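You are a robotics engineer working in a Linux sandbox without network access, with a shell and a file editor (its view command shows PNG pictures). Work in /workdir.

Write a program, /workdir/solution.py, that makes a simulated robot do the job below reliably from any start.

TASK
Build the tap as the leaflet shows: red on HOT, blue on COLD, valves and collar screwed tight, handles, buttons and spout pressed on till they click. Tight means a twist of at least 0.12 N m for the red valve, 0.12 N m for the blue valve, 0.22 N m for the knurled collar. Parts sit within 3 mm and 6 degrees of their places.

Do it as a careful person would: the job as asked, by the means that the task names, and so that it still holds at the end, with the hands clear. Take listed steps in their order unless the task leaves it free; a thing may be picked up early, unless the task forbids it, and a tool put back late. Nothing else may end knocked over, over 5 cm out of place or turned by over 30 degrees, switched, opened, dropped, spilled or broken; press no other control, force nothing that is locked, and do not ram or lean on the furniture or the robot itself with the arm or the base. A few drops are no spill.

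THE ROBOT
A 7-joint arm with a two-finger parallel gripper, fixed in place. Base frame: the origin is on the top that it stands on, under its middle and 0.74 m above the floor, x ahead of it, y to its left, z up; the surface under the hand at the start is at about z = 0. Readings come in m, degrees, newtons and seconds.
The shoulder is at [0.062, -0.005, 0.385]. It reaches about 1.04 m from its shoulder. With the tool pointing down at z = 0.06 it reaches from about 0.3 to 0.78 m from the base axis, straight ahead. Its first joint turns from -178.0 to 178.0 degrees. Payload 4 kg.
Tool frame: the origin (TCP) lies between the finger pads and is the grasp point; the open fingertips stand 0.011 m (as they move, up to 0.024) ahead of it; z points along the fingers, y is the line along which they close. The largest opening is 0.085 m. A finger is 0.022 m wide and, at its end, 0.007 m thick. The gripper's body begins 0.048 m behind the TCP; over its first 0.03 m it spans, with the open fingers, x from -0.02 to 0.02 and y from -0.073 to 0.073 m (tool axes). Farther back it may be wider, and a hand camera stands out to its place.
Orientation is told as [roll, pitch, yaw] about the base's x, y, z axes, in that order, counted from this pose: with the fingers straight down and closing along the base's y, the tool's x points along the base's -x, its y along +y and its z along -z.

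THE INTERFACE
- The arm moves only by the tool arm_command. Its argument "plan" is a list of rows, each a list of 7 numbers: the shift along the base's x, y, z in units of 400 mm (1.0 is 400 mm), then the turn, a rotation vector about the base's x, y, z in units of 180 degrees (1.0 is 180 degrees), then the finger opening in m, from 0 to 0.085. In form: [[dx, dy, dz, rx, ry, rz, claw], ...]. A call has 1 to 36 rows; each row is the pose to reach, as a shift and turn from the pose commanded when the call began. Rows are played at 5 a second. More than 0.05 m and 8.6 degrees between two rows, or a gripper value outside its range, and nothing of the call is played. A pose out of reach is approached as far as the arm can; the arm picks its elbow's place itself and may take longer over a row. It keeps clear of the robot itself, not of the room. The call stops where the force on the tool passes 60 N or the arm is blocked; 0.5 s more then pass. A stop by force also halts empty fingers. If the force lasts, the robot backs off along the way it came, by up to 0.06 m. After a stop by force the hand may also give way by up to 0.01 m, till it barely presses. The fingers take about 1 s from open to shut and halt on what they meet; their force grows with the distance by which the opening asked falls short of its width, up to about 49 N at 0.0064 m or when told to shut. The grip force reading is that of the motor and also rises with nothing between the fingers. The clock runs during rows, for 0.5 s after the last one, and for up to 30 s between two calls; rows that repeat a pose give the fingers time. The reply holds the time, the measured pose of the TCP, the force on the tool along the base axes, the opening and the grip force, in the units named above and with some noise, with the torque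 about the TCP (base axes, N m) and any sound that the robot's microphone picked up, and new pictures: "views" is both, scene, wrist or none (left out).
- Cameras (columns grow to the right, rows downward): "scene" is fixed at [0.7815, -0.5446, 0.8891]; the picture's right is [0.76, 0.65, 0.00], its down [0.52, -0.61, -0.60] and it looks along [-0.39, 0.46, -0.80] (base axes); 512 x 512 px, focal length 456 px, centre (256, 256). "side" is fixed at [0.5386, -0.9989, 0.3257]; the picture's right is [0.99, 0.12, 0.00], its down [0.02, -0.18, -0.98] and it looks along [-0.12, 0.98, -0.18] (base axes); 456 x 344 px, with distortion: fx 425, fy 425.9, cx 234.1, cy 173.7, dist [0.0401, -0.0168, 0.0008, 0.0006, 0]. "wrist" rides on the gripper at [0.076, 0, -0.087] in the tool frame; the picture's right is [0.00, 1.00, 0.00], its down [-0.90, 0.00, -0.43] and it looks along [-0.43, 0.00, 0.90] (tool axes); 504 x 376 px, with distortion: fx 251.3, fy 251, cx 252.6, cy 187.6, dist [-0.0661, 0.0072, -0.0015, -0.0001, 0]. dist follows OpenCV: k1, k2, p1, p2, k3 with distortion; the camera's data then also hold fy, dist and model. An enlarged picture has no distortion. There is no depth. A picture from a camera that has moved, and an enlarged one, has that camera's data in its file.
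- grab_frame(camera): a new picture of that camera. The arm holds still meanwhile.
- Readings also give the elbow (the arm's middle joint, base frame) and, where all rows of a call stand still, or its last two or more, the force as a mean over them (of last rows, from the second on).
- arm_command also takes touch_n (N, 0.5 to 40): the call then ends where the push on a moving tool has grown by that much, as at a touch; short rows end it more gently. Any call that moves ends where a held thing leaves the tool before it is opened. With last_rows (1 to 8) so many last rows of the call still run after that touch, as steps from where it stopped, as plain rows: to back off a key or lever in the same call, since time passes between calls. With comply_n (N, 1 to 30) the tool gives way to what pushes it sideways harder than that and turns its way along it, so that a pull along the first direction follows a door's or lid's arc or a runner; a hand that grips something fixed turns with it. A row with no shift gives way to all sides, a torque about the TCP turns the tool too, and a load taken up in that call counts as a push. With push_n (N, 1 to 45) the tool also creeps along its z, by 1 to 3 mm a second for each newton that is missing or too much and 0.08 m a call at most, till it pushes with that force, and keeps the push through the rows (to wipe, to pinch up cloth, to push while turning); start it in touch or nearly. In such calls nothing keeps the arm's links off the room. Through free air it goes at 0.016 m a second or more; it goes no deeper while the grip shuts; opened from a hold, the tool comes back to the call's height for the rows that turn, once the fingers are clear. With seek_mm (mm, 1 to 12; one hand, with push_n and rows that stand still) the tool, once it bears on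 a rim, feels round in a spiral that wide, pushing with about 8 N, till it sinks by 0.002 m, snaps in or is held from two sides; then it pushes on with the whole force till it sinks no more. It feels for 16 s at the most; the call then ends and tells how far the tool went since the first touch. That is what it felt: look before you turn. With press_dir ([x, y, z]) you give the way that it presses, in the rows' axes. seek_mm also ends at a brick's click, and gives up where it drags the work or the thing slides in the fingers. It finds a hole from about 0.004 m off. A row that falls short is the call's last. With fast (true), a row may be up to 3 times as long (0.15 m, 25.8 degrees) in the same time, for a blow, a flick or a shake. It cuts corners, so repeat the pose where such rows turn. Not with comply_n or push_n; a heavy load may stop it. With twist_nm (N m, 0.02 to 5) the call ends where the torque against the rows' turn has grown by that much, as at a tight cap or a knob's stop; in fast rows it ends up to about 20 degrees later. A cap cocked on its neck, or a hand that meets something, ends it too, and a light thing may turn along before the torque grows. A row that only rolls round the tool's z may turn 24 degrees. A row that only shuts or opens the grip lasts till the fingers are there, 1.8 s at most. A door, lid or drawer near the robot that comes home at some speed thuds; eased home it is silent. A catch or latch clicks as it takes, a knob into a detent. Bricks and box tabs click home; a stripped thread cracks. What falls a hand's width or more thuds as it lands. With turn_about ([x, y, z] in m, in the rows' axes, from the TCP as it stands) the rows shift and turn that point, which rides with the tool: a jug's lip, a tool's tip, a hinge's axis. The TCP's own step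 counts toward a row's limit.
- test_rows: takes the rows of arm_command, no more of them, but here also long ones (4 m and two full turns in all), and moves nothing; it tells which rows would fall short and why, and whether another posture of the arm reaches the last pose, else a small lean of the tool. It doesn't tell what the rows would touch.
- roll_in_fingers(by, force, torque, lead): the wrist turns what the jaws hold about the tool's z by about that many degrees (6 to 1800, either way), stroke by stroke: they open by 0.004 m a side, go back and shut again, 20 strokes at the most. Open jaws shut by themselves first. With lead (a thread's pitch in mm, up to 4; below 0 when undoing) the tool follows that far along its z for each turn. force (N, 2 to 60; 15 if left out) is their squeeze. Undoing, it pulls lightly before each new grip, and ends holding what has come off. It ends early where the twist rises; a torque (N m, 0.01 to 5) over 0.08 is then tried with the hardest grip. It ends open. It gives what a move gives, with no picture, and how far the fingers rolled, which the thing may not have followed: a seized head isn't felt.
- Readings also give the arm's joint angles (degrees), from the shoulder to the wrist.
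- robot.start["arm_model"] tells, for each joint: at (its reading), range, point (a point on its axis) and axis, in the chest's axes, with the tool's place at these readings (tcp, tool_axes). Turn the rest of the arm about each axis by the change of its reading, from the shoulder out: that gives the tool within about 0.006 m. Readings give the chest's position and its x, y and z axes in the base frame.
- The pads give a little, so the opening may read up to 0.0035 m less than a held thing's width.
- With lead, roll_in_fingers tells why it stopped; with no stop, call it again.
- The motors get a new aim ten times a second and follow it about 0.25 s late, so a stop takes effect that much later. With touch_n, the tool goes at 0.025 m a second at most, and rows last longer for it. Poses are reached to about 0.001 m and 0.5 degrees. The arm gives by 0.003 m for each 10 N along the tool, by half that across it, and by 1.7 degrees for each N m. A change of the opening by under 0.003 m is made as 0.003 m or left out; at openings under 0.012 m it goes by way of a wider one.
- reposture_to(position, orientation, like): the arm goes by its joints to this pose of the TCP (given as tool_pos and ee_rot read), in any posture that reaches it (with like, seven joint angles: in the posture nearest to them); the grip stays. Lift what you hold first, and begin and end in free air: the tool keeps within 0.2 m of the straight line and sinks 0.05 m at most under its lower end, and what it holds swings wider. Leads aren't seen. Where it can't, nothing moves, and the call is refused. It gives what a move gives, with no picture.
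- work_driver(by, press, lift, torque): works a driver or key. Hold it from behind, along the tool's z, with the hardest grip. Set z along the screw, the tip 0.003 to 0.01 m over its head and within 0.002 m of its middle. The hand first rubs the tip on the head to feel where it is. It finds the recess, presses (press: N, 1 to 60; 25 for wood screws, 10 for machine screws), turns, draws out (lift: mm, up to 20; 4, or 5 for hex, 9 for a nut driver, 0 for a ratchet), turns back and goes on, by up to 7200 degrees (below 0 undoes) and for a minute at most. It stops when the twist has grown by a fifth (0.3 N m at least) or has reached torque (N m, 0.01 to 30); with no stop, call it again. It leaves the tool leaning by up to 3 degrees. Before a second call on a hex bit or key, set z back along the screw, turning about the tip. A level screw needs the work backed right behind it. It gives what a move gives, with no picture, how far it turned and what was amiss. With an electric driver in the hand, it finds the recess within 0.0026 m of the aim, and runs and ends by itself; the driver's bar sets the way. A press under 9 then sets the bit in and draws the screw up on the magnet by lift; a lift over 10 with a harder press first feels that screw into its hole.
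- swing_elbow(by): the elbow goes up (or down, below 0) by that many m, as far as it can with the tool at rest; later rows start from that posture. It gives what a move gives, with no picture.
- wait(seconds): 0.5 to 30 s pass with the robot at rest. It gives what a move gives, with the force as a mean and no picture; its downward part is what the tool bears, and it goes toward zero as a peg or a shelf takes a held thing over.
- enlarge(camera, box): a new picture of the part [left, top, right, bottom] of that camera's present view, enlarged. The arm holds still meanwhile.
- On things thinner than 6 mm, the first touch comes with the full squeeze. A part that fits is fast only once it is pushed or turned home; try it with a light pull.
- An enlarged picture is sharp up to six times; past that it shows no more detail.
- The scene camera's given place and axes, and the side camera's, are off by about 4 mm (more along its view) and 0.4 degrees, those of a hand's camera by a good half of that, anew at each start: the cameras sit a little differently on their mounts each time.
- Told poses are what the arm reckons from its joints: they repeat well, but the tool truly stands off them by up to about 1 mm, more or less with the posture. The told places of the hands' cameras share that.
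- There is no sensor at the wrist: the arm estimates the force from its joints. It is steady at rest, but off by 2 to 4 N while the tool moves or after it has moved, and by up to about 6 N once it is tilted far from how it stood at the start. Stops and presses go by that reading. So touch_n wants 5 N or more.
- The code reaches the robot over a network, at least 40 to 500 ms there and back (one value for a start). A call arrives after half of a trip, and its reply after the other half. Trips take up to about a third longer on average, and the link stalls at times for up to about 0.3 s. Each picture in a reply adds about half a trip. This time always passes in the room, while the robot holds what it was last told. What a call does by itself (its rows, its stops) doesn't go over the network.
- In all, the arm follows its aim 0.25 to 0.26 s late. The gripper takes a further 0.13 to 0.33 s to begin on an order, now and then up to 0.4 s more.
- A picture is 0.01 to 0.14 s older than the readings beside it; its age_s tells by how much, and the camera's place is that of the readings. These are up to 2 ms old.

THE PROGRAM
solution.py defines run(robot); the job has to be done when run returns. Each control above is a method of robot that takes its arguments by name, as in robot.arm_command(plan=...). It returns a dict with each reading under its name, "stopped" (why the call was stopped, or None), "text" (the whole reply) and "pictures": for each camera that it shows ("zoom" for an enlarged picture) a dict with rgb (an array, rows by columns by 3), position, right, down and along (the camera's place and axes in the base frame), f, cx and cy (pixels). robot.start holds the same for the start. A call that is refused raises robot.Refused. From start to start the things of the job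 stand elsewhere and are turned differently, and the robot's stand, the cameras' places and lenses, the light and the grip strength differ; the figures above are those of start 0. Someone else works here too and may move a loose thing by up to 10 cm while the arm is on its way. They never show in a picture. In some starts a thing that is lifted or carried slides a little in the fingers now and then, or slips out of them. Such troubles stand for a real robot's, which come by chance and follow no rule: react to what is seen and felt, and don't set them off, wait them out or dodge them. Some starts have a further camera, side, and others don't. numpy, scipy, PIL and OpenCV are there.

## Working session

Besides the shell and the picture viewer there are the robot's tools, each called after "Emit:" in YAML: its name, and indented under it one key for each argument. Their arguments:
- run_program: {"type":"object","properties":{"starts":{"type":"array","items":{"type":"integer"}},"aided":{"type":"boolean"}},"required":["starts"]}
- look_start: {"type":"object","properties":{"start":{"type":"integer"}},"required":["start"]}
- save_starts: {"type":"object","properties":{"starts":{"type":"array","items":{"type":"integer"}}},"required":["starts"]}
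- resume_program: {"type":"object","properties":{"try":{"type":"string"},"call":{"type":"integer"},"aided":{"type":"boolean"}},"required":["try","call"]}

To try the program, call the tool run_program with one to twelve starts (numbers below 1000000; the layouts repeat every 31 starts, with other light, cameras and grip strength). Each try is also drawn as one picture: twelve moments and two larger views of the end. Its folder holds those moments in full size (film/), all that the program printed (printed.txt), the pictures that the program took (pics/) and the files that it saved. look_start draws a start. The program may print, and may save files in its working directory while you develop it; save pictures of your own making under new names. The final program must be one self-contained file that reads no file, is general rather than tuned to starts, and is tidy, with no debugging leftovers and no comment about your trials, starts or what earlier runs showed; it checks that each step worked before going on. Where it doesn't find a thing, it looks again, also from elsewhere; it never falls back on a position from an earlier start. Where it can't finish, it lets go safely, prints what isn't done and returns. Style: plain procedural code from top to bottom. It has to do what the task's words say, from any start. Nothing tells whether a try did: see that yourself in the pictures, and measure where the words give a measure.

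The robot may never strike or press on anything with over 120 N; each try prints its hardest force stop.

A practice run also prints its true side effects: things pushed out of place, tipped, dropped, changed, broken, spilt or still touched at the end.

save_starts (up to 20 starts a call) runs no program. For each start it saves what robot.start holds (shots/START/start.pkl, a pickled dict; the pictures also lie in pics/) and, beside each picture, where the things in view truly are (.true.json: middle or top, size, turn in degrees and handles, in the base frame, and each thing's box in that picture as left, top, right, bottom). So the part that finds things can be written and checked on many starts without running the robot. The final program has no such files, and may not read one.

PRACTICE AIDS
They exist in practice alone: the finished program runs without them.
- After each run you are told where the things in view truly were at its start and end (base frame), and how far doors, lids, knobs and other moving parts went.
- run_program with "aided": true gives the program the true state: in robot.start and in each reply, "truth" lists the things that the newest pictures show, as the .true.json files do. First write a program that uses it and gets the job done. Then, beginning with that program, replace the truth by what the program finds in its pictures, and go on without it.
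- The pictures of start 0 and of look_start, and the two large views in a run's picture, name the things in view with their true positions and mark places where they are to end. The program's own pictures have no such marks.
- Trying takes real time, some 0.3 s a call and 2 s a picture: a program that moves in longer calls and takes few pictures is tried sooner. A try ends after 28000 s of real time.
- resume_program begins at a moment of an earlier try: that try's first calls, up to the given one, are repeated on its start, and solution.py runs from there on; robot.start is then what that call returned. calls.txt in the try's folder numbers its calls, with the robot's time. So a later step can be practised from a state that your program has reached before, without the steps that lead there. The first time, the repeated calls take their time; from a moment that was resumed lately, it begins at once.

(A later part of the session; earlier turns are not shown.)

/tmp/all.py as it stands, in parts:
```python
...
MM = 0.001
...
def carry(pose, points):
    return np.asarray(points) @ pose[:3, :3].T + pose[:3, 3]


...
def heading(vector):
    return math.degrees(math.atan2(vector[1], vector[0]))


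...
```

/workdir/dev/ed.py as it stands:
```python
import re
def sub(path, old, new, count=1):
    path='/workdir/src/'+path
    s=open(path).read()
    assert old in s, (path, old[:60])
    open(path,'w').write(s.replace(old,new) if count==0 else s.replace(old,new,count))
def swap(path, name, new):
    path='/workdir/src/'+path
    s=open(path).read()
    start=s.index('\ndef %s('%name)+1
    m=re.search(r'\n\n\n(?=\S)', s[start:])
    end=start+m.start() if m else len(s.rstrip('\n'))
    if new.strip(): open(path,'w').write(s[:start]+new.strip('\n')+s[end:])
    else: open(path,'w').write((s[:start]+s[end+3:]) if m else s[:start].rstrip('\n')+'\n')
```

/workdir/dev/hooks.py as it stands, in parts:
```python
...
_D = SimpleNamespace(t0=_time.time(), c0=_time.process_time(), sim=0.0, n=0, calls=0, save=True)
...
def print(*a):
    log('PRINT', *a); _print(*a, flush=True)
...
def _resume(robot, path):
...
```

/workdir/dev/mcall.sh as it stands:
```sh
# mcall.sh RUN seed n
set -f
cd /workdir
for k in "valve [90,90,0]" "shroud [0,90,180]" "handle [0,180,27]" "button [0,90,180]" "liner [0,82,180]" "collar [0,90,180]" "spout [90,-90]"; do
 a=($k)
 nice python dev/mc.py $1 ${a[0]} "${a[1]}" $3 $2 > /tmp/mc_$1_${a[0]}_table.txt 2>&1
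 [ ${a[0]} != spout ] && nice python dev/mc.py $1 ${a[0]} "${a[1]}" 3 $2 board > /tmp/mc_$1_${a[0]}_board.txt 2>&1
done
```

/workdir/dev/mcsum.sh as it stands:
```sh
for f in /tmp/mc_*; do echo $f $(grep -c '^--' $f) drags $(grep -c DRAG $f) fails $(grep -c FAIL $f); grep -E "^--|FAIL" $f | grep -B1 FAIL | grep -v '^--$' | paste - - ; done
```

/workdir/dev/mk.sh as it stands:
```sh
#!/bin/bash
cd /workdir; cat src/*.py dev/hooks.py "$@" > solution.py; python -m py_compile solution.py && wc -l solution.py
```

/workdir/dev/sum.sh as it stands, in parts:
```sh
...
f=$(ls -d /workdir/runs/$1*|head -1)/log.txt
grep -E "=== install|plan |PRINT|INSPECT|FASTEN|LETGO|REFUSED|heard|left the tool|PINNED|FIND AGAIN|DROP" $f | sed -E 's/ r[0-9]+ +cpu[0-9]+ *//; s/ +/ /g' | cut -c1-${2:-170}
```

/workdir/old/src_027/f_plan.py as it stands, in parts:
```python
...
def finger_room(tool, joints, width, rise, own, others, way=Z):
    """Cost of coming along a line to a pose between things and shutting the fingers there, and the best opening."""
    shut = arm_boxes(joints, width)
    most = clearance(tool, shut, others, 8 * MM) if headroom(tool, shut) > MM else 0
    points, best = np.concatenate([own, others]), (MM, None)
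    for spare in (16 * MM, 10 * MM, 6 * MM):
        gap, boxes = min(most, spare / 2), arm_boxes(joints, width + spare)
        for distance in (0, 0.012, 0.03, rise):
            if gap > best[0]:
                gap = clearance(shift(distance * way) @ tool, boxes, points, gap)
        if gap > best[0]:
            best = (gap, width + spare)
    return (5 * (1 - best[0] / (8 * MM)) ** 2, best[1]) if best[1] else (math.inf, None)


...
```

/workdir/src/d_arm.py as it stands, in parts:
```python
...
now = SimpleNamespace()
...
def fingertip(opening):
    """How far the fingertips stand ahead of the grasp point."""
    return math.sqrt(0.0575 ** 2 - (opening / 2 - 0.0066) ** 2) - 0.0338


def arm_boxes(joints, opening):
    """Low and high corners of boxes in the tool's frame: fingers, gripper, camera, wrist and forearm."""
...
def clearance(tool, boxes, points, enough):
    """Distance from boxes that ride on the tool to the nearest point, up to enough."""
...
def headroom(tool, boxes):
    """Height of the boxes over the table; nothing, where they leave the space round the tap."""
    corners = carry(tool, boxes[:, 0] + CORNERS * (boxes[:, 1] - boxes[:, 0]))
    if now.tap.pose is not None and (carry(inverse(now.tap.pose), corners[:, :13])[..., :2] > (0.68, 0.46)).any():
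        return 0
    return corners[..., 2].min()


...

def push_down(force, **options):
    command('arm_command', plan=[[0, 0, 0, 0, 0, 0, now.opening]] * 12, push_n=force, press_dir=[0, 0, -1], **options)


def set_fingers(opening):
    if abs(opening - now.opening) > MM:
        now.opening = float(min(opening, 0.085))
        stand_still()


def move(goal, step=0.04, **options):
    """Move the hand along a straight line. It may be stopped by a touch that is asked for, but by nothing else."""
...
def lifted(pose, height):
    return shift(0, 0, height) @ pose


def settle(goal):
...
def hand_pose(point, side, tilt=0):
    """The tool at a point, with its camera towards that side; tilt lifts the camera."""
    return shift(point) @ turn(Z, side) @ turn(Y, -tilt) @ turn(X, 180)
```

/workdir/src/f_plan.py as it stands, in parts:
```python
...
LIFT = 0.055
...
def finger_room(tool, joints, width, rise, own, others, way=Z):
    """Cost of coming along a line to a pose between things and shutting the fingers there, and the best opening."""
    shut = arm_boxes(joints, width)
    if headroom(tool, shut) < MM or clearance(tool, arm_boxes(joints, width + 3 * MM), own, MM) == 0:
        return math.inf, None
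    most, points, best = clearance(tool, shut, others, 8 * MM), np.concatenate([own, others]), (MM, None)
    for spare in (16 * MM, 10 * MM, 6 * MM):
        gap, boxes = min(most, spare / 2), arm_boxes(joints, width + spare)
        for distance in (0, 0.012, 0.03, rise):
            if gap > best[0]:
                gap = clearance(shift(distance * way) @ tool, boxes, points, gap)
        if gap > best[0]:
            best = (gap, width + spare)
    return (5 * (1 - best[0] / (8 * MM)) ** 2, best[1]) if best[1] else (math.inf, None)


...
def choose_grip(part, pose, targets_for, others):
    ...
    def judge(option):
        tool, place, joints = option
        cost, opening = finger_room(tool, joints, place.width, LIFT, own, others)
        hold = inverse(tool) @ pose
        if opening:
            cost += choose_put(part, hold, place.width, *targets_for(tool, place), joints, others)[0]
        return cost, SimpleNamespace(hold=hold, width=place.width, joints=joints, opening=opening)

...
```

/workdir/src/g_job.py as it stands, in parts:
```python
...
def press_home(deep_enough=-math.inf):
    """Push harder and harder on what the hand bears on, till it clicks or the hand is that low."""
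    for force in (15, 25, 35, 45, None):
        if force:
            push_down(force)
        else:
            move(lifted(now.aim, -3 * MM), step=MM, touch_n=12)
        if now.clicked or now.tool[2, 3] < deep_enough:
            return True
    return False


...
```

```bash
cd /workdir && for r in 025_start1 027_start0 027_start5 029_start4 029_start6 029_start7 029_start8; do echo == $r; grep -B1 -E "push_n" runs/$r/log.txt | grep "arm_c" | sed -E 's/ r[0-9]+ +cpu[0-9]+ *//; s/ +/ /g; s/, .press_dir.: \[0, 0, -1\]//; s/\. arm_c //; s/\| yaw.*tilt/t/; s/J \[.*\] /J /' | awk '{z=$6+0; print}' | cut -c1-120 | tail -n +7 | head -24; done 2>&1 | head -130
```

```text
== 025_start1
[ 653 c286] 12 (90.0 0.5 140.4 t 0.2) w0.0 F [-4.5 -2.4 15. ] J {'push_n': 15} 
[ 656 c287] 12 (89.8 0.1 139.2 t 0.2) w0.0 F [-8. -4.9 25.7] J {'push_n': 25} >> heard: snap
[ 709 c320] 1 (-89.9 -0.4 156.0 t 0.2) w0.0 F [ 0.9 -0.4 0.8] J 
[ 712 c321] 12 (-89.4 0.3 150.3 t 0.3) w0.0 F [-0.4 -2. 15. ] J {'push_n': 15} >> heard: snap
[ 748 c346] 1 (90.1 -0.1 156.3 t 0.2) w0.0 F [-0.2 1.3 0.6] J 
[ 751 c347] 12 (90.4 0.1 149.8 t 0.1) w0.0 F [-2.1 -0.8 14.6] J {'push_n': 15} >> heard: snap
[ 786 c374] 1 (0.1 0.6 138.1 t 0.1) w20.9 F [0.3 0.6 0.6] J 
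[ 789 c375] 12 (0.1 0.5 133.0 t 0.2) w20.9 F [-1.4 0.5 15.1] J {'push_n': 15} 
[ 792 c376] 12 (0.1 0.9 130.9 t 0.2) w21.2 F [-2.6 -2.3 24.7] J {'push_n': 25} 
[ 795 c377] 12 (0.5 0.9 118.9 t 0.2) w22.0 F [-4.2 -4.4 30.6] J {'push_n': 35} 
[ 798 c378] 12 (0.9 1.0 114.9 t 0.1) w21.2 F [-7.5 -6.1 45. ] J {'push_n': 45} 
[ 977 c428] 24 (0.2 -4.4 166.8 t 3.9) w20.9 F [-0.3 -2.5 6.2] J {'touch_n': 10} 
[ 980 c429] 12 (0.3 -4.4 166.7 t 3.9) w20.9 F [-2. -4.4 14.4] J {'push_n': 15} 
[ 984 c430] 12 (0.5 -4.4 166.5 t 3.8) w20.9 F [-3.8 -6.1 22.6] J {'push_n': 25} 
[ 987 c431] 12 (0.5 -5.8 165.0 t 3.6) w20.9 F [-5.1 -9.7 33.6] J {'push_n': 35} >> heard: snap
[1005 c447] 1 (-89.7 -0.4 156.7 t 0.2) w0.0 F [ 0.3 -0.6 1.4] J 
[1009 c448] 12 (-89.6 0.5 150.2 t 0.3) w0.0 F [-1.2 -1.2 15.7] J {'push_n': 15} 
[1023 c458] 1 (89.8 -0.0 156.6 t 0.1) w0.0 F [-0.7 1.2 1.7] J 
[1026 c459] 12 (90.4 0.5 149.8 t 0.2) w0.0 F [-2.4 -0.3 15.1] J {'push_n': 15} 
== 027_start0
[ 733 c272] 12 (90.6 0.2 140.7 t 0.3) w0.0 F [-5.9 1.5 24.5] J {'push_n': 25} 
[ 737 c273] 12 (90.3 0.0 139.7 t 0.2) w0.0 F [-8.3 2.1 34. ] J {'push_n': 35} >> heard: snap
[ 779 c300] 1 (-89.7 0.4 156.2 t 0.1) w0.0 F [-0.3 0. 1.9] J 
[ 782 c301] 12 (-89.8 0.3 150.7 t 0.1) w0.0 F [-5.2 0.4 15.6] J {'push_n': 15} >> heard: snap
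[ 844 c332] 1 (90.0 -0.2 155.8 t 0.2) w0.0 F [ 1.5 -0.6 -0.1] J 
[ 847 c333] 12 (90.7 0.1 150.2 t 0.2) w0.0 F [-5. 0.9 15.6] J {'push_n': 15} >> heard: snap
[ 887 c360] 1 (0.5 -0.1 138.9 t 0.1) w20.8 F [1.4 0. 0.2] J 
[ 890 c361] 12 (0.6 0.3 131.5 t 0.2) w21.3 F [-1.5 0.6 14.6] J {'push_n': 15} 
[ 893 c362] 12 (0.7 0.4 127.0 t 0.3) w21.3 F [-4.3 0.7 22.7] J {'push_n': 25} 
[ 897 c363] 12 (1.1 0.1 115.6 t 0.1) w22.0 F [-6.5 -0.8 33.5] J {'push_n': 35} 
[1103 c411] 24 (0.3 -4.7 167.8 t 2.5) w20.8 F [-1.8 0.3 6.1] J {'touch_n': 10} 
[1106 c412] 12 (0.6 -4.7 167.7 t 2.5) w20.8 F [-3.8 0.5 13. ] J {'push_n': 15} 
[1109 c413] 12 (0.8 -4.6 167.6 t 2.6) w20.8 F [-6.6 0.9 23.3] J {'push_n': 25} 
[1113 c414] 12 (0.6 -4.8 166.4 t 2.4) w20.8 F [-10.4 0. 33.4] J {'push_n': 35} >> heard: snap
== 027_start5
[ 783 c337] 12 (89.8 0.2 139.1 t 0.0) w0.0 F [-7.8 -1.1 35.4] J {'push_n': 35} >> heard: snap
[ 817 c363] 1 (-90.1 0.3 156.5 t 0.1) w0.0 F [ 0.8 0.8 -0.2] J 
[ 820 c364] 12 (-90.0 0.5 149.7 t 0.2) w0.0 F [-3.4 -0.1 14.9] J {'push_n': 15} >> heard: snap
[ 856 c391] 1 (90.8 -0.1 156.2 t 0.2) w0.0 F [-0.4 1. -0.6] J 
[ 859 c392] 12 (89.9 0.1 150.0 t 0.1) w0.0 F [-2.8 -0.6 14.6] J {'push_n': 15} >> heard: snap
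[ 900 c422] 1 (-0.1 -0.1 138.6 t 0.1) w20.8 F [ 0.2 0.2 -0.5] J 
[ 903 c423] 12 (-0.3 -0.5 127.9 t 0.1) w21.2 F [-4.2 -0.1 14.5] J {'push_n': 15} 
[ 906 c424] 12 (-0.3 -0.7 114.8 t 0.0) w21.6 F [-7. 0.6 25.7] J {'push_n': 25} 
[1076 c471] 24 (-1.2 -5.1 166.8 t 2.2) w20.8 F [-1.7 0.2 3.3] J {'touch_n': 10} 
[1079 c472] 12 (-1.8 -5.0 166.6 t 2.0) w20.8 F [-3.8 -1. 12.1] J {'push_n': 15} 
[1082 c473] 12 (-0.9 -5.6 165.6 t 1.8) w20.8 F [-7.6 -1. 24. ] J {'push_n': 25} >> heard: snap
== 029_start4
[ 713 c263] 12 (-90.3 0.0 149.1 t 0.3) w0.0 F [-2.1 -0.3 13.5] J {'push_n': 15} >> heard: snap
[ 761 c292] 1 (90.1 -0.4 156.0 t 0.2) w0.0 F [ 0.9 0.6 -0.3] J 
[ 764 c293] 12 (90.3 0.3 149.3 t 0.3) w0.0 F [-2.2 -3.6 13.9] J {'push_n': 15} >> heard: snap
[ 815 c324] 1 (-0.1 -0.3 137.9 t 0.4) w20.6 F [1.3 0.8 1.2] J 
[ 819 c325] 12 (0.2 0.0 132.4 t 0.5) w20.6 F [-2.8 -1.8 14.2] J {'push_n': 15} 
[ 822 c326] 12 (0.6 -0.1 129.3 t 0.5) w21.7 F [-4.5 -3.3 24.1] J {'push_n': 25} 
[ 825 c327] 12 (1.1 0.0 115.4 t 0.3) w22.0 F [-4. -5.3 29.7] J {'push_n': 35} 
== 029_start6
[ 746 c293] 12 (89.5 -0.6 140.6 t 0.3) w0.0 F [-9. 2. 34.9] J {'push_n': 35} 
[ 749 c294] 12 (89.7 -0.4 139.6 t 0.2) w0.0 F [-12.9 3.7 44.3] J {'push_n': 45} >> heard: snap
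[ 791 c320] 1 (-90.1 0.0 156.5 t 0.1) w0.0 F [-0.3 -1.2 -0.7] J 
[ 794 c321] 12 (-91.2 -0.2 150.5 t 0.3) w0.0 F [-4.8 1.6 15.6] J {'push_n': 15} >> heard: snap
[ 841 c348] 1 (90.4 0.0 155.9 t 0.1) w0.0 F [ 1.2 -0.4 -1.5] J 
[ 845 c349] 12 (89.3 -0.5 150.3 t 0.1) w0.0 F [-2.4 1.6 15.9] J {'push_n': 15} >> heard: snap
[ 884 c376] 1 (-0.1 -0.1 138.7 t 0.0) w20.7 F [-0.2 -0.2 -1.2] J 
[ 887 c377] 12 (-1.3 -0.9 131.1 t 0.2) w21.3 F [-2.6 -0.1 14.8] J {'push_n': 15} 
[ 890 c378] 12 (-1.8 -0.8 128.9 t 0.1) w21.7 F [-5.2 0.8 24.8] J {'push_n': 25} 
[ 893 c379] 12 (-1.3 -0.6 115.5 t 0.3) w19.6 F [-8.8 2.6 34.1] J {'push_n': 35} 
[ 901 c385] 1 (-0.1 -0.0 138.4 t 0.1) w20.7 F [ 0.4 -0.8 -1.2] J 
[ 904 c386] 12 (-0.1 0.5 115.3 t 0.1) w21.7 F [-3.6 2.4 14. ] J {'push_n': 15} 
[1160 c454] 24 (2.0 6.1 146.5 t 34.3) w20.7 F [3.5 1.7 3.2] J {'touch_n': 10} 
[1163 c455] 12 (2.1 6.3 146.3 t 34.4) w20.7 F [ 1.7 2. 14. ] J {'push_n': 15} 
[1166 c456] 12 (2.4 7.3 145.1 t 34.7) w20.7 F [-2.9 2.4 23.8] J {'push_n': 25} >> heard: snap
== 029_start7
[ 574 c241] 12 (89.7 0.5 139.4 t 0.3) w0.0 F [-7.4 -2.9 25.1] J {'push_n': 25} >> heard: snap
[ 608 c269] 1 (-90.0 0.5 156.2 t 0.1) w0.0 F [ 0.1 -0.1 0.2] J 
[ 611 c270] 12 (-89.6 0.2 150.1 t 0.1) w0.0 F [-1.1 0.4 16.8] J {'push_n': 15} >> heard: snap
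[ 674 c307] 1 (90.2 -0.2 156.4 t 0.2) w0.0 F [-0.4 -0.3 -0.2] J 
[ 677 c308] 12 (90.4 -0.5 150.0 t 0.1) w0.0 F [-2.2 -2.3 14.3] J {'push_n': 15} >> heard: snap
[ 709 c336] 1 (0.2 0.2 138.1 t 0.2) w21.2 F [ 0.5 -0.3 -0.3] J 
[ 712 c337] 12 (0.6 -0.0 131.7 t 0.2) w21.6 F [-2.5 -1.4 15.6] J {'push_n': 15} 
[ 716 c338] 12 (2.4 -0.5 127.0 t 0.2) w18.4 F [-1.4 -0.4 20.6] J {'push_n': 25} 
[ 719 c339] 12 (1.6 -0.5 124.0 t 0.5) w21.6 F [-4.8 0. 34. ] J {'push_n': 35} 
[ 722 c340] 12 (1.8 -0.5 123.4 t 0.7) w21.6 F [-7.7 -0.6 45.9] J {'push_n': 45} 
[ 730 c347] 1 (-0.1 -0.7 138.3 t 0.1) w21.6 F [1. 0. 0.4] J 
[ 733 c348] 12 (4.4 -1.5 123.9 t 0.9) w19.6 F [ 1.2 1.4 15. ] J {'push_n': 15} 
[ 736 c349] 12 (4.7 -1.7 123.4 t 0.8) w19.6 F [ 0.5 1. 24.3] J {'push_n': 25} 
[ 739 c350] 12 (3.5 -1.4 114.4 t 0.7) w20.3 F [-4.5 -0.6 35.1] J {'push_n': 35} 
[ 745 c356] 1 (-0.9 -0.4 138.8 t 0.1) w21.2 F [1.3 0. 0.7] J 
[ 748 c357] 12 (-0.4 -0.5 115.1 t 0.1) w21.6 F [-2.6 -0.6 15.6] J {'push_n': 15} 
[ 922 c409] 24 (-1.1 -3.7 169.3 t 12.2) w20.9 F [-0.5 -2. 7.5] J {'touch_n': 10} 
[ 925 c410] 12 (-1.1 -3.6 168.2 t 12.0) w20.9 F [-2. -2.1 13.1] J {'push_n': 15} >> heard: snap
== 029_start8
[ 637 c254] 1 (90.3 -0.0 144.3 t 0.1) w0.0 F [-2.8 -1.4 -1.4] J 
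[ 640 c255] 12 (89.8 0.3 140.8 t 0.1) w0.0 F [-6.5 -1.4 14.3] J {'push_n': 15} 
[ 643 c256] 12 (89.8 0.3 140.6 t 0.1) w0.0 F [-10.1 -1.9 26.6] J {'push_n': 25} 
[ 647 c257] 12 (90.0 -0.3 139.7 t 0.1) w0.0 F [-12.6 -1.7 35.2] J {'push_n': 35} >> heard: snap
[ 684 c283] 1 (-90.2 -0.4 156.9 t 0.2) w0.0 F [-0.3 1.3 0.6] J 
[ 687 c284] 12 (-90.9 0.2 151.7 t 0.2) w0.0 F [-6.1 0.4 14.7] J {'push_n': 15} >> heard: snap
[ 740 c311] 1 (89.9 -0.2 155.8 t 0.3) w0.0 F [-0.5 1.1 -0.4] J 
[ 743 c312] 12 (89.4 0.5 150.5 t 0.2) w0.0 F [-3.2 0.3 13.8] J {'push_n': 15} >> heard: snap
[ 798 c344] 1 (-0.4 -0.2 139.4 t 0.2) w20.5 F [-1.3 0.5 -0.4] J 
[ 802 c345] 12 (-1.0 0.5 133.1 t 0.2) w20.9 F [-4.4 -0.9 14.8] J {'push_n': 15} 
[ 805 c346] 12 (-1.2 0.4 131.0 t 0.2) w21.2 F [-7.9 -1.2 25. ] J {'push_n': 25} 
[ 808 c347] 12 (-1.6 0.4 121.3 t 0.1) w22.0 F [-10.7 -1.3 32.5] J {'push_n': 35} 
[ 811 c348] 12 (-1.3 0.4 115.4 t 0.3) w20.2 F [-14. -3.1 45.3] J {'push_n': 45} 
[ 819 c354] 1 (-0.0 0.1 138.4 t 0.1) w21.2 F [-1.3 -0.1 0.7] J 
[ 822 c355] 12 (-0.5 -0.1 115.3 t 0.1) w22.0 F [-5.6 -1.8 15.1] J {'push_n': 15} 
[1016 c403] 24 (-1.3 -9.5 181.7 t 27.4) w20.9 F [-0.4 0.7 3.3] J {'touch_n': 10} 
[1019 c404] 12 (-1.9 -10.1 181.4 t 27.6) w20.9 F [-3.1 -0.2 14.7] J {'push_n': 15} 
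[1022 c405] 12 (-1.4 -9.4 180.0 t 27.9) w20.9 F [-6. -1.9 23.7] J {'push_n': 25} >> heard: snap
```

```bash
cd /workdir && cat > /tmp/e.py <<'EOF'
exec(open('/workdir/dev/ed.py').read())
sub('d_arm.py','''press_dir=[0, 0, -1], **options)
''','''press_dir=[0, 0, -1], **options)
    if now.opening:
        now.opening = now.width
''')
sub('d_arm.py','''def push_down(force, **options):
''','''def push_down(force, **options):
    """Open fingers spread a little under the load, and are left so lest they drag what they bear on."""
''')
sub('f_plan.py','''    if headroom(tool, shut) < MM or clearance(tool, arm_boxes(joints, width + 3 * MM), own, MM) == 0:
        return math.inf, None
    most, points, best = clearance(tool, shut, others, 8 * MM), np.concatenate([own, others]), (MM, None)''','''    most = clearance(tool, shut, others, 8 * MM) if headroom(tool, shut) > MM else 0
    points, best = np.concatenate([own, others]), (MM, None)''')
sub('f_plan.py','''        tool, place, joints = option
        cost, opening = finger_room(tool, joints, place.width, LIFT''','''        tool, place, joints = option
        if clearance(tool, arm_boxes(joints, place.width + 3 * MM), own, MM) == 0:
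            return math.inf, None
        cost, opening = finger_room(tool, joints, place.width, LIFT''')
EOF
python /tmp/e.py; sed -n 280,290p runs/029_start8/calls.txt; ls runs/029_start8/*.pkl | head -12; cat > /tmp/r.py <<'EOF'
import glob
def tr(tag):
    r = now.robot.r.enlarge(camera='scene', box=[0, 0, 512, 512])
    print(tag, now.tool[2,3], now.force, [(t['name'], t['centre'], t['yaw'], t['tilt']) for t in r['truth'] if 'red' in t['name']])
def run(robot):
    _resume(robot, glob.glob('/workdir/runs/029_start8/state_07*')[0]); _D.calls = 288
    part = now.parts[6]; _D.part = part
    tr('before')
    set_fingers(0)
    tool = hand_pose(carry(now.tap.pose, (part.x, 0, 0.126 + fingertip(0))), heading(now.aim[:, 0]))
    settle(lifted(tool, 0.007))
    for f in (8, 15, 25, 35):
        push_down(f); tr('push %d' % f)
    move(lifted(now.aim, 0.03)); tr('up')
    set_fingers(0.035)
    tool = hand_pose(carry(now.tap.pose, (part.x, 0, 0.1165 + fingertip(0.019))), heading(now.aim[:, 0]))
    settle(tool); set_fingers(0); tr('grip')
    for k in range(4):
        move(lifted(now.aim, 0.001)); tr('pull')
EOF
dev/mk.sh /tmp/r.py
```

```text
280 680.1 s arm_command
281 680.4 s enlarge
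282 683.5 s arm_command
283 684.5 s arm_command
284 687.7 s arm_command
285 689.0 s arm_command
286 690.8 s arm_command
287 691.8 s arm_command
288 692.1 s enlarge
289 696.3 s arm_command
290 704.5 s reposture_to
runs/029_start8/state_00_c49.pkl
runs/029_start8/state_01_c115.pkl
runs/029_start8/state_02_c158.pkl
runs/029_start8/state_03_c179.pkl
runs/029_start8/state_04_c201.pkl
runs/029_start8/state_05_c231.pkl
runs/029_start8/state_06_c261.pkl
runs/029_start8/state_07_c288.pkl
runs/029_start8/state_08_c316.pkl
runs/029_start8/state_09_c359.pkl
runs/029_start8/state_10_c386.pkl
runs/029_start8/state_end_c421.pkl
1851 solution.py
```

Emit:
resume_program:
  try: "029_start8"
  call: 288
  aided: true

```text
start 8: the program ran to its end; ended at 724 s after 26 calls; force stops 0; side effects: mixer hot button is still touched; picture: runs/030_start8/film.png
truly, at the start (base frame, m): valve shroud middle [0.607, 0.04, 0.01], turned 16.0 degrees; valve shroud middle [0.554, -0.051, 0.01], turned 54.0 degrees; white spout liner middle [0.699, 0.276, 0.016], turned 98.0 degrees; red valve middle [0.718, 0.147, 0.012], turned -108.0 degrees; red cross handle middle [0.368, -0.048, 0.011], turned -144.0 degrees; red index button middle [0.487, 0.23, 0.008], turned 78.0 degrees; blue valve middle [0.482, 0.338, 0.012], turned -117.0 degrees; blue cross handle middle [0.384, 0.191, 0.011], turned 83.0 degrees; blue index button middle [0.497, 0.148, 0.008], turned 46.0 degrees; knurled collar middle [0.531, 0.199, 0.012], turned -133.0 degrees; swan neck spout middle [0.747, 0.313, 0.081], turned -135.0 degrees
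truly, at the end (base frame, m): valve shroud middle [0.51, 0.07, 0.08], turned 19.0 degrees; valve shroud middle [0.637, 0.198, 0.08], turned 86.0 degrees; white spout liner middle [0.699, 0.276, 0.016], turned 98.0 degrees; red valve middle [0.636, 0.198, 0.078], turned -178.0 degrees; red cross handle middle [0.636, 0.198, 0.104], turned -135.0 degrees; red index button middle [0.637, 0.198, 0.12], turned 41.0 degrees; blue valve middle [0.509, 0.071, 0.078], turned -163.0 degrees; blue cross handle middle [0.509, 0.071, 0.104], turned 45.0 degrees; blue index button middle [0.497, 0.148, 0.008], turned 46.0 degrees; knurled collar middle [0.531, 0.199, 0.012], turned -133.0 degrees; swan neck spout middle [0.747, 0.313, 0.081], turned -135.0 degrees; leaflet middle [0.832, -0.041, 0.133], turned -136.0 degrees
before 0.1764 [-1.2  2.4  1.3] [('red valve', [0.636, 0.198, 0.078], -178.0, 0), ('red cross handle', [0.636, 0.198, 0.104], -135.0, 0), ('red index button', [0.637, 0.198, 0.12], 42.0, 0)]
push 8 0.1509 [-1.9 -0.6  6.7] [('red valve', [0.636, 0.198, 0.078], -178.0, 0), ('red cross handle', [0.636, 0.198, 0.104], -135.0, 0), ('red index button', [0.637, 0.198, 0.12], 42.0, 0)]
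push 15 0.1509 [-5.  -1.6 14.6] [('red valve', [0.636, 0.198, 0.078], -178.0, 0), ('red cross handle', [0.636, 0.198, 0.104], -135.0, 0), ('red index button', [0.637, 0.198, 0.12], 42.0, 0)]
push 25 0.1508 [-9.7 -3.5 25.3] [('red valve', [0.636, 0.198, 0.078], -178.0, 0), ('red cross handle', [0.636, 0.198, 0.104], -135.0, 0), ('red index button', [0.637, 0.198, 0.12], 42.0, 0)]
push 35 0.1507 [-14.5  -5.   36.2] [('red valve', [0.636, 0.198, 0.078], -178.0, 0), ('red cross handle', [0.636, 0.198, 0.104], -135.0, 0), ('red index button', [0.637, 0.198, 0.12], 41.0, 0)]
up 0.1589 [-1.1  1.7 -1.5] [('red valve', [0.636, 0.198, 0.078], -178.0, 0), ('red cross handle', [0.636, 0.198, 0.104], -135.0, 0), ('red index button', [0.637, 0.198, 0.12], 41.0, 0)]
grip 0.1398 [ 0.5  2.  -1.1] [('red valve', [0.636, 0.198, 0.078], -178.0, 0), ('red cross handle', [0.636, 0.198, 0.104], -135.0, 0), ('red index button', [0.637, 0.198, 0.12], 41.0, 0)]
pull 0.1398 [ 0.8  2.5 -1.1] [('red valve', [0.636, 0.198, 0.078], -178.0, 0), ('red cross handle', [0.636, 0.198, 0.104], -135.0, 0), ('red index button', [0.637, 0.198, 0.12], 41.0, 0)]
pull 0.1399 [ 1.4  2.8 -2.8] [('red valve', [0.636, 0.198, 0.078], -178.0, 0), ('red cross handle', [0.636, 0.198, 0.104], -135.0, 0), ('red index button', [0.637, 0.198, 0.12], 41.0, 0)]
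pull 0.1399 [ 2.1  3.  -4.4] [('red valve', [0.636, 0.198, 0.078], -178.0, 0), ('red cross handle', [0.636, 0.198, 0.104], -135.0, 0), ('red index button', [0.637, 0.198, 0.12], 41.0, 0)]
pull 0.1399 [ 2.8  3.3 -5.8] [('red valve', [0.636, 0.198, 0.078], -178.0, 0), ('red cross handle', [0.636, 0.198, 0.104], -135.0, 0), ('red index button', [0.637, 0.198, 0.12], 41.0, 0)]
```

```bash
cd /workdir && cat > /tmp/r.py <<'EOF'
import glob
def tr(tag):
    r = now.robot.r.enlarge(camera='scene', box=[0, 0, 512, 512])
    print(tag, now.tool[2,3], now.force, now.clicked, [(t['centre'], t['yaw'], t['tilt']) for t in r['truth'] if 'red ind' in t['name']])
def run(robot):
    _resume(robot, glob.glob('/workdir/runs/029_start8/state_07*')[0]); _D.calls = 283
    now.opening = 0; now.clicked = False
    push_down(30); tr('push')
EOF
dev/mk.sh /tmp/r.py; cat /tmp/mc_*/dev/null 2>/dev/null; bash dev/mcsum.sh
```

```text
1840 solution.py
/tmp/mc_027_start4_valve_board.txt 0 drags 0 fails 0
/tmp/mc_027_start4_valve_table.txt 24 drags 0 fails 1
-- valve 0 [-297. -255.]	FAIL no drag
```

Emit:
resume_program:
  try: "029_start8"
  call: 283
  aided: true

```text
start 8: the program ran to its end; ended at 689 s after 2 calls; force stops 0; side effects: mixer hot button is still touched; picture: runs/031_start8/film.png
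truly, at the start (base frame, m): valve shroud middle [0.607, 0.04, 0.01], turned 16.0 degrees; valve shroud middle [0.554, -0.051, 0.01], turned 54.0 degrees; white spout liner middle [0.699, 0.276, 0.016], turned 98.0 degrees; red valve middle [0.718, 0.147, 0.012], turned -108.0 degrees; red cross handle middle [0.368, -0.048, 0.011], turned -144.0 degrees; red index button middle [0.487, 0.23, 0.008], turned 78.0 degrees; blue valve middle [0.482, 0.338, 0.012], turned -117.0 degrees; blue cross handle middle [0.384, 0.191, 0.011], turned 83.0 degrees; blue index button middle [0.497, 0.148, 0.008], turned 46.0 degrees; knurled collar middle [0.531, 0.199, 0.012], turned -133.0 degrees; swan neck spout middle [0.747, 0.313, 0.081], turned -135.0 degrees
truly, at the end (base frame, m): valve shroud middle [0.51, 0.07, 0.08], turned 19.0 degrees; valve shroud middle [0.637, 0.198, 0.08], turned 86.0 degrees; white spout liner middle [0.699, 0.276, 0.016], turned 98.0 degrees; red valve middle [0.636, 0.198, 0.078], turned -178.0 degrees; red cross handle middle [0.636, 0.198, 0.104], turned -135.0 degrees; red index button middle [0.637, 0.198, 0.118], turned 42.0 degrees; blue valve middle [0.509, 0.071, 0.078], turned -163.0 degrees; blue cross handle middle [0.509, 0.071, 0.104], turned 45.0 degrees; blue index button middle [0.497, 0.148, 0.008], turned 46.0 degrees; knurled collar middle [0.531, 0.199, 0.012], turned -133.0 degrees; swan neck spout middle [0.747, 0.313, 0.081], turned -135.0 degrees; leaflet middle [0.832, -0.041, 0.133], turned -136.0 degrees
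push 0.1494 [-12.4  -2.9  30.5] True [([0.637, 0.198, 0.118], 42.0, 0)]
```

```bash
cd /workdir; ps aux | grep -E "mc\.py|mcall" | head; cat /tmp/mc_027_start4_valve_board.txt; tail -30 /tmp/mc_027_start4_valve_table.txt | cut -c1-160; cat > /tmp/e.py <<'EOF'
exec(open('/workdir/dev/ed.py').read())
sub('g_job.py',"for force in (15, 25, 35, 45, None):","for force in (30, 45, 45, None):")
EOF
python /tmp/e.py
```

```text
agent     6313  0.0  0.1   5260  4216 ?        S    17:20   0:00 bash dev/mcall.sh 027_start4 5 8
agent     6885  0.0  0.0   4320  2652 ?        S    18:08   0:00 grep -E mc\.py|mcall
-- valve 90 [ -38. -191.]
red valve on HOT     plan  0.7s route 8.2s  pick 30/-0.5 w28 put 60/0.9 cost 4.9 top 161 end 141 len 658
-- valve 90 [ 184. -147.]
red valve on HOT     plan  0.7s route 2.4s  pick 30/-0.5 w28 put 60/0.9 cost 5.1 top 148 end 141 len 543
-- valve 90 [119. -95.]
red valve on HOT     plan  0.4s route 1.0s  pick 30/0.5 w28 put 60/-0.9 cost 4.8 top 152 end 141 len 490
-- valve 90 [  4. -73.]
red valve on HOT     plan  8.7s route 2.3s DETOUR (47.1 152.4 11.6 | yaw 85.1 tilt 90.0) pick 0/0.0 w56 put 0/0.0 cost 0.3 top 161 end 81 len 253
red valve on HOT     plan  0.7s route 6.3s  pick 30/-0.5 w28 put 60/0.9 cost 5.1 top 168 end 141 len 263
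-- valve 90 [ 207. -127.]
red valve on HOT     plan  1.0s route 6.0s  pick 30/-0.5 w28 put 60/0.9 cost 4.8 top 181 end 141 len 629
-- valve 90 [-60.  95.]
red valve on HOT     plan  1.4s route 12.6s  pick 30/0.5 w8 put 60/-0.9 cost 5.0 top 197 end 157 len 447
-- valve 0 [ -22. -183.]
red valve on HOT     plan  0.4s route 0.2s  pick 15/-0.3 w28 put 15/-0.3 cost 0.4 top 149 end 149 len 199
-- valve 0 [ 209. -114.]
red valve on HOT     plan  0.5s route 0.6s  pick 0/0.0 w28 put 0/-0.0 cost 0.8 top 147 end 147 len 394
-- valve 0 [ 275. -146.]
red valve on HOT     plan  0.5s route 0.3s  pick 0/0.0 w28 put 0/-0.0 cost 0.9 top 147 end 147 len 429
-- valve 0 [ 197. -215.]
red valve on HOT     plan  0.5s route 0.7s  pick 0/0.0 w28 put 0/-0.0 cost 0.8 top 147 end 147 len 431
-- valve 0 [-12. -93.]
red valve on HOT     plan  0.4s route 0.2s  pick 15/-0.3 w28 put 15/-0.3 cost 0.4 top 149 end 149 len 123
-- valve 0 [142. -74.]
red valve on HOT     plan  0.5s route 0.7s  pick 15/-0.3 w28 put 15/-0.3 cost 0.5 top 149 end 149 len 378
-- valve 0 [-297. -255.]
FAIL no drag
     [('carry_part', 18)]
-- valve 0 [-178. -251.]
red valve on HOT     plan  0.3s route 0.2s  pick 30/-0.5 w28 put 30/-0.5 cost 1.1 top 151 end 149 len 304
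```

```bash
pkill -f mcall.sh; pkill -f dev/mc.py; sleep 1; ps aux | head -20; cd /workdir; ls; wc -l src/*.py; cat dev/mk.sh; ls runs 2>/dev/null | tail -5
```

```text
USER       PID %CPU %MEM    VSZ   RSS TTY      STAT START   TIME COMMAND
root         1  0.3  0.3  65956 13904 ?        S<Ll 09:20   1:37 /process_api --firecracker-init --addr 0.0.0.0:2024 --max-ws-buffer-size 32768 --block-local-connections --log-vsock-port 5002 --control-vsock-port 5001 --listen-vsock-port 2024 --tcp-readiness-only --auth-required
root         2  0.0  0.0      0     0 ?        S    09:20   0:00 [kthreadd]
root         3  0.0  0.0      0     0 ?        S    09:20   0:00 [pool_workqueue_release]
root         4  0.0  0.0      0     0 ?        I<   09:20   0:00 [kworker/R-rcu_gp]
root         5  0.0  0.0      0     0 ?        I<   09:20   0:00 [kworker/R-sync_wq]
root         6  0.0  0.0      0     0 ?        I<   09:20   0:00 [kworker/R-kvfree_rcu_reclaim]
root         7  0.0  0.0      0     0 ?        I<   09:20   0:00 [kworker/R-slub_flushwq]
root         8  0.0  0.0      0     0 ?        I<   09:20   0:00 [kworker/R-netns]
root        10  0.0  0.0      0     0 ?        I<   09:20   0:00 [kworker/0:0H-kblockd]
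root        13  0.0  0.0      0     0 ?        I<   09:20   0:00 [kworker/R-mm_percpu_wq]
root        14  0.0  0.0      0     0 ?        S    09:20   0:00 [ksoftirqd/0]
root        15  0.0  0.0      0     0 ?        I    09:20   0:15 [rcu_preempt]
root        16  0.0  0.0      0     0 ?        S    09:20   0:00 [rcu_exp_par_gp_kthread_worker/0]
root        17  0.0  0.0      0     0 ?        S    09:20   0:00 [rcu_exp_gp_kthread_worker]
root        18  0.0  0.0      0     0 ?        S    09:20   0:00 [migration/0]
root        19  0.0  0.0      0     0 ?        I<   09:20   0:00 [kworker/R-vmap_drain]
root        20  0.0  0.0      0     0 ?        I<   09:20   0:00 [kworker/R-vmap_drain_helpers]
root        21  0.0  0.0      0     0 ?        S    09:20   0:00 [cpuhp/0]
root        22  0.0  0.0      0     0 ?        S    09:20   0:00 [cpuhp/1]
__pycache__
dev
old
pics
runs
shots
solution.py
src
start0
  221 src/a_geo.py
  286 src/b_see.py
  106 src/c_things.py
  321 src/d_arm.py
  254 src/e_look.py
  167 src/f_plan.py
  316 src/g_job.py
   43 src/h_run.py
 1714 total
#!/bin/bash
cd /workdir; cat src/*.py dev/hooks.py "$@" > solution.py; python -m py_compile solution.py && wc -l solution.py
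029_start6
029_start7
029_start8
030_start8
031_start8
```

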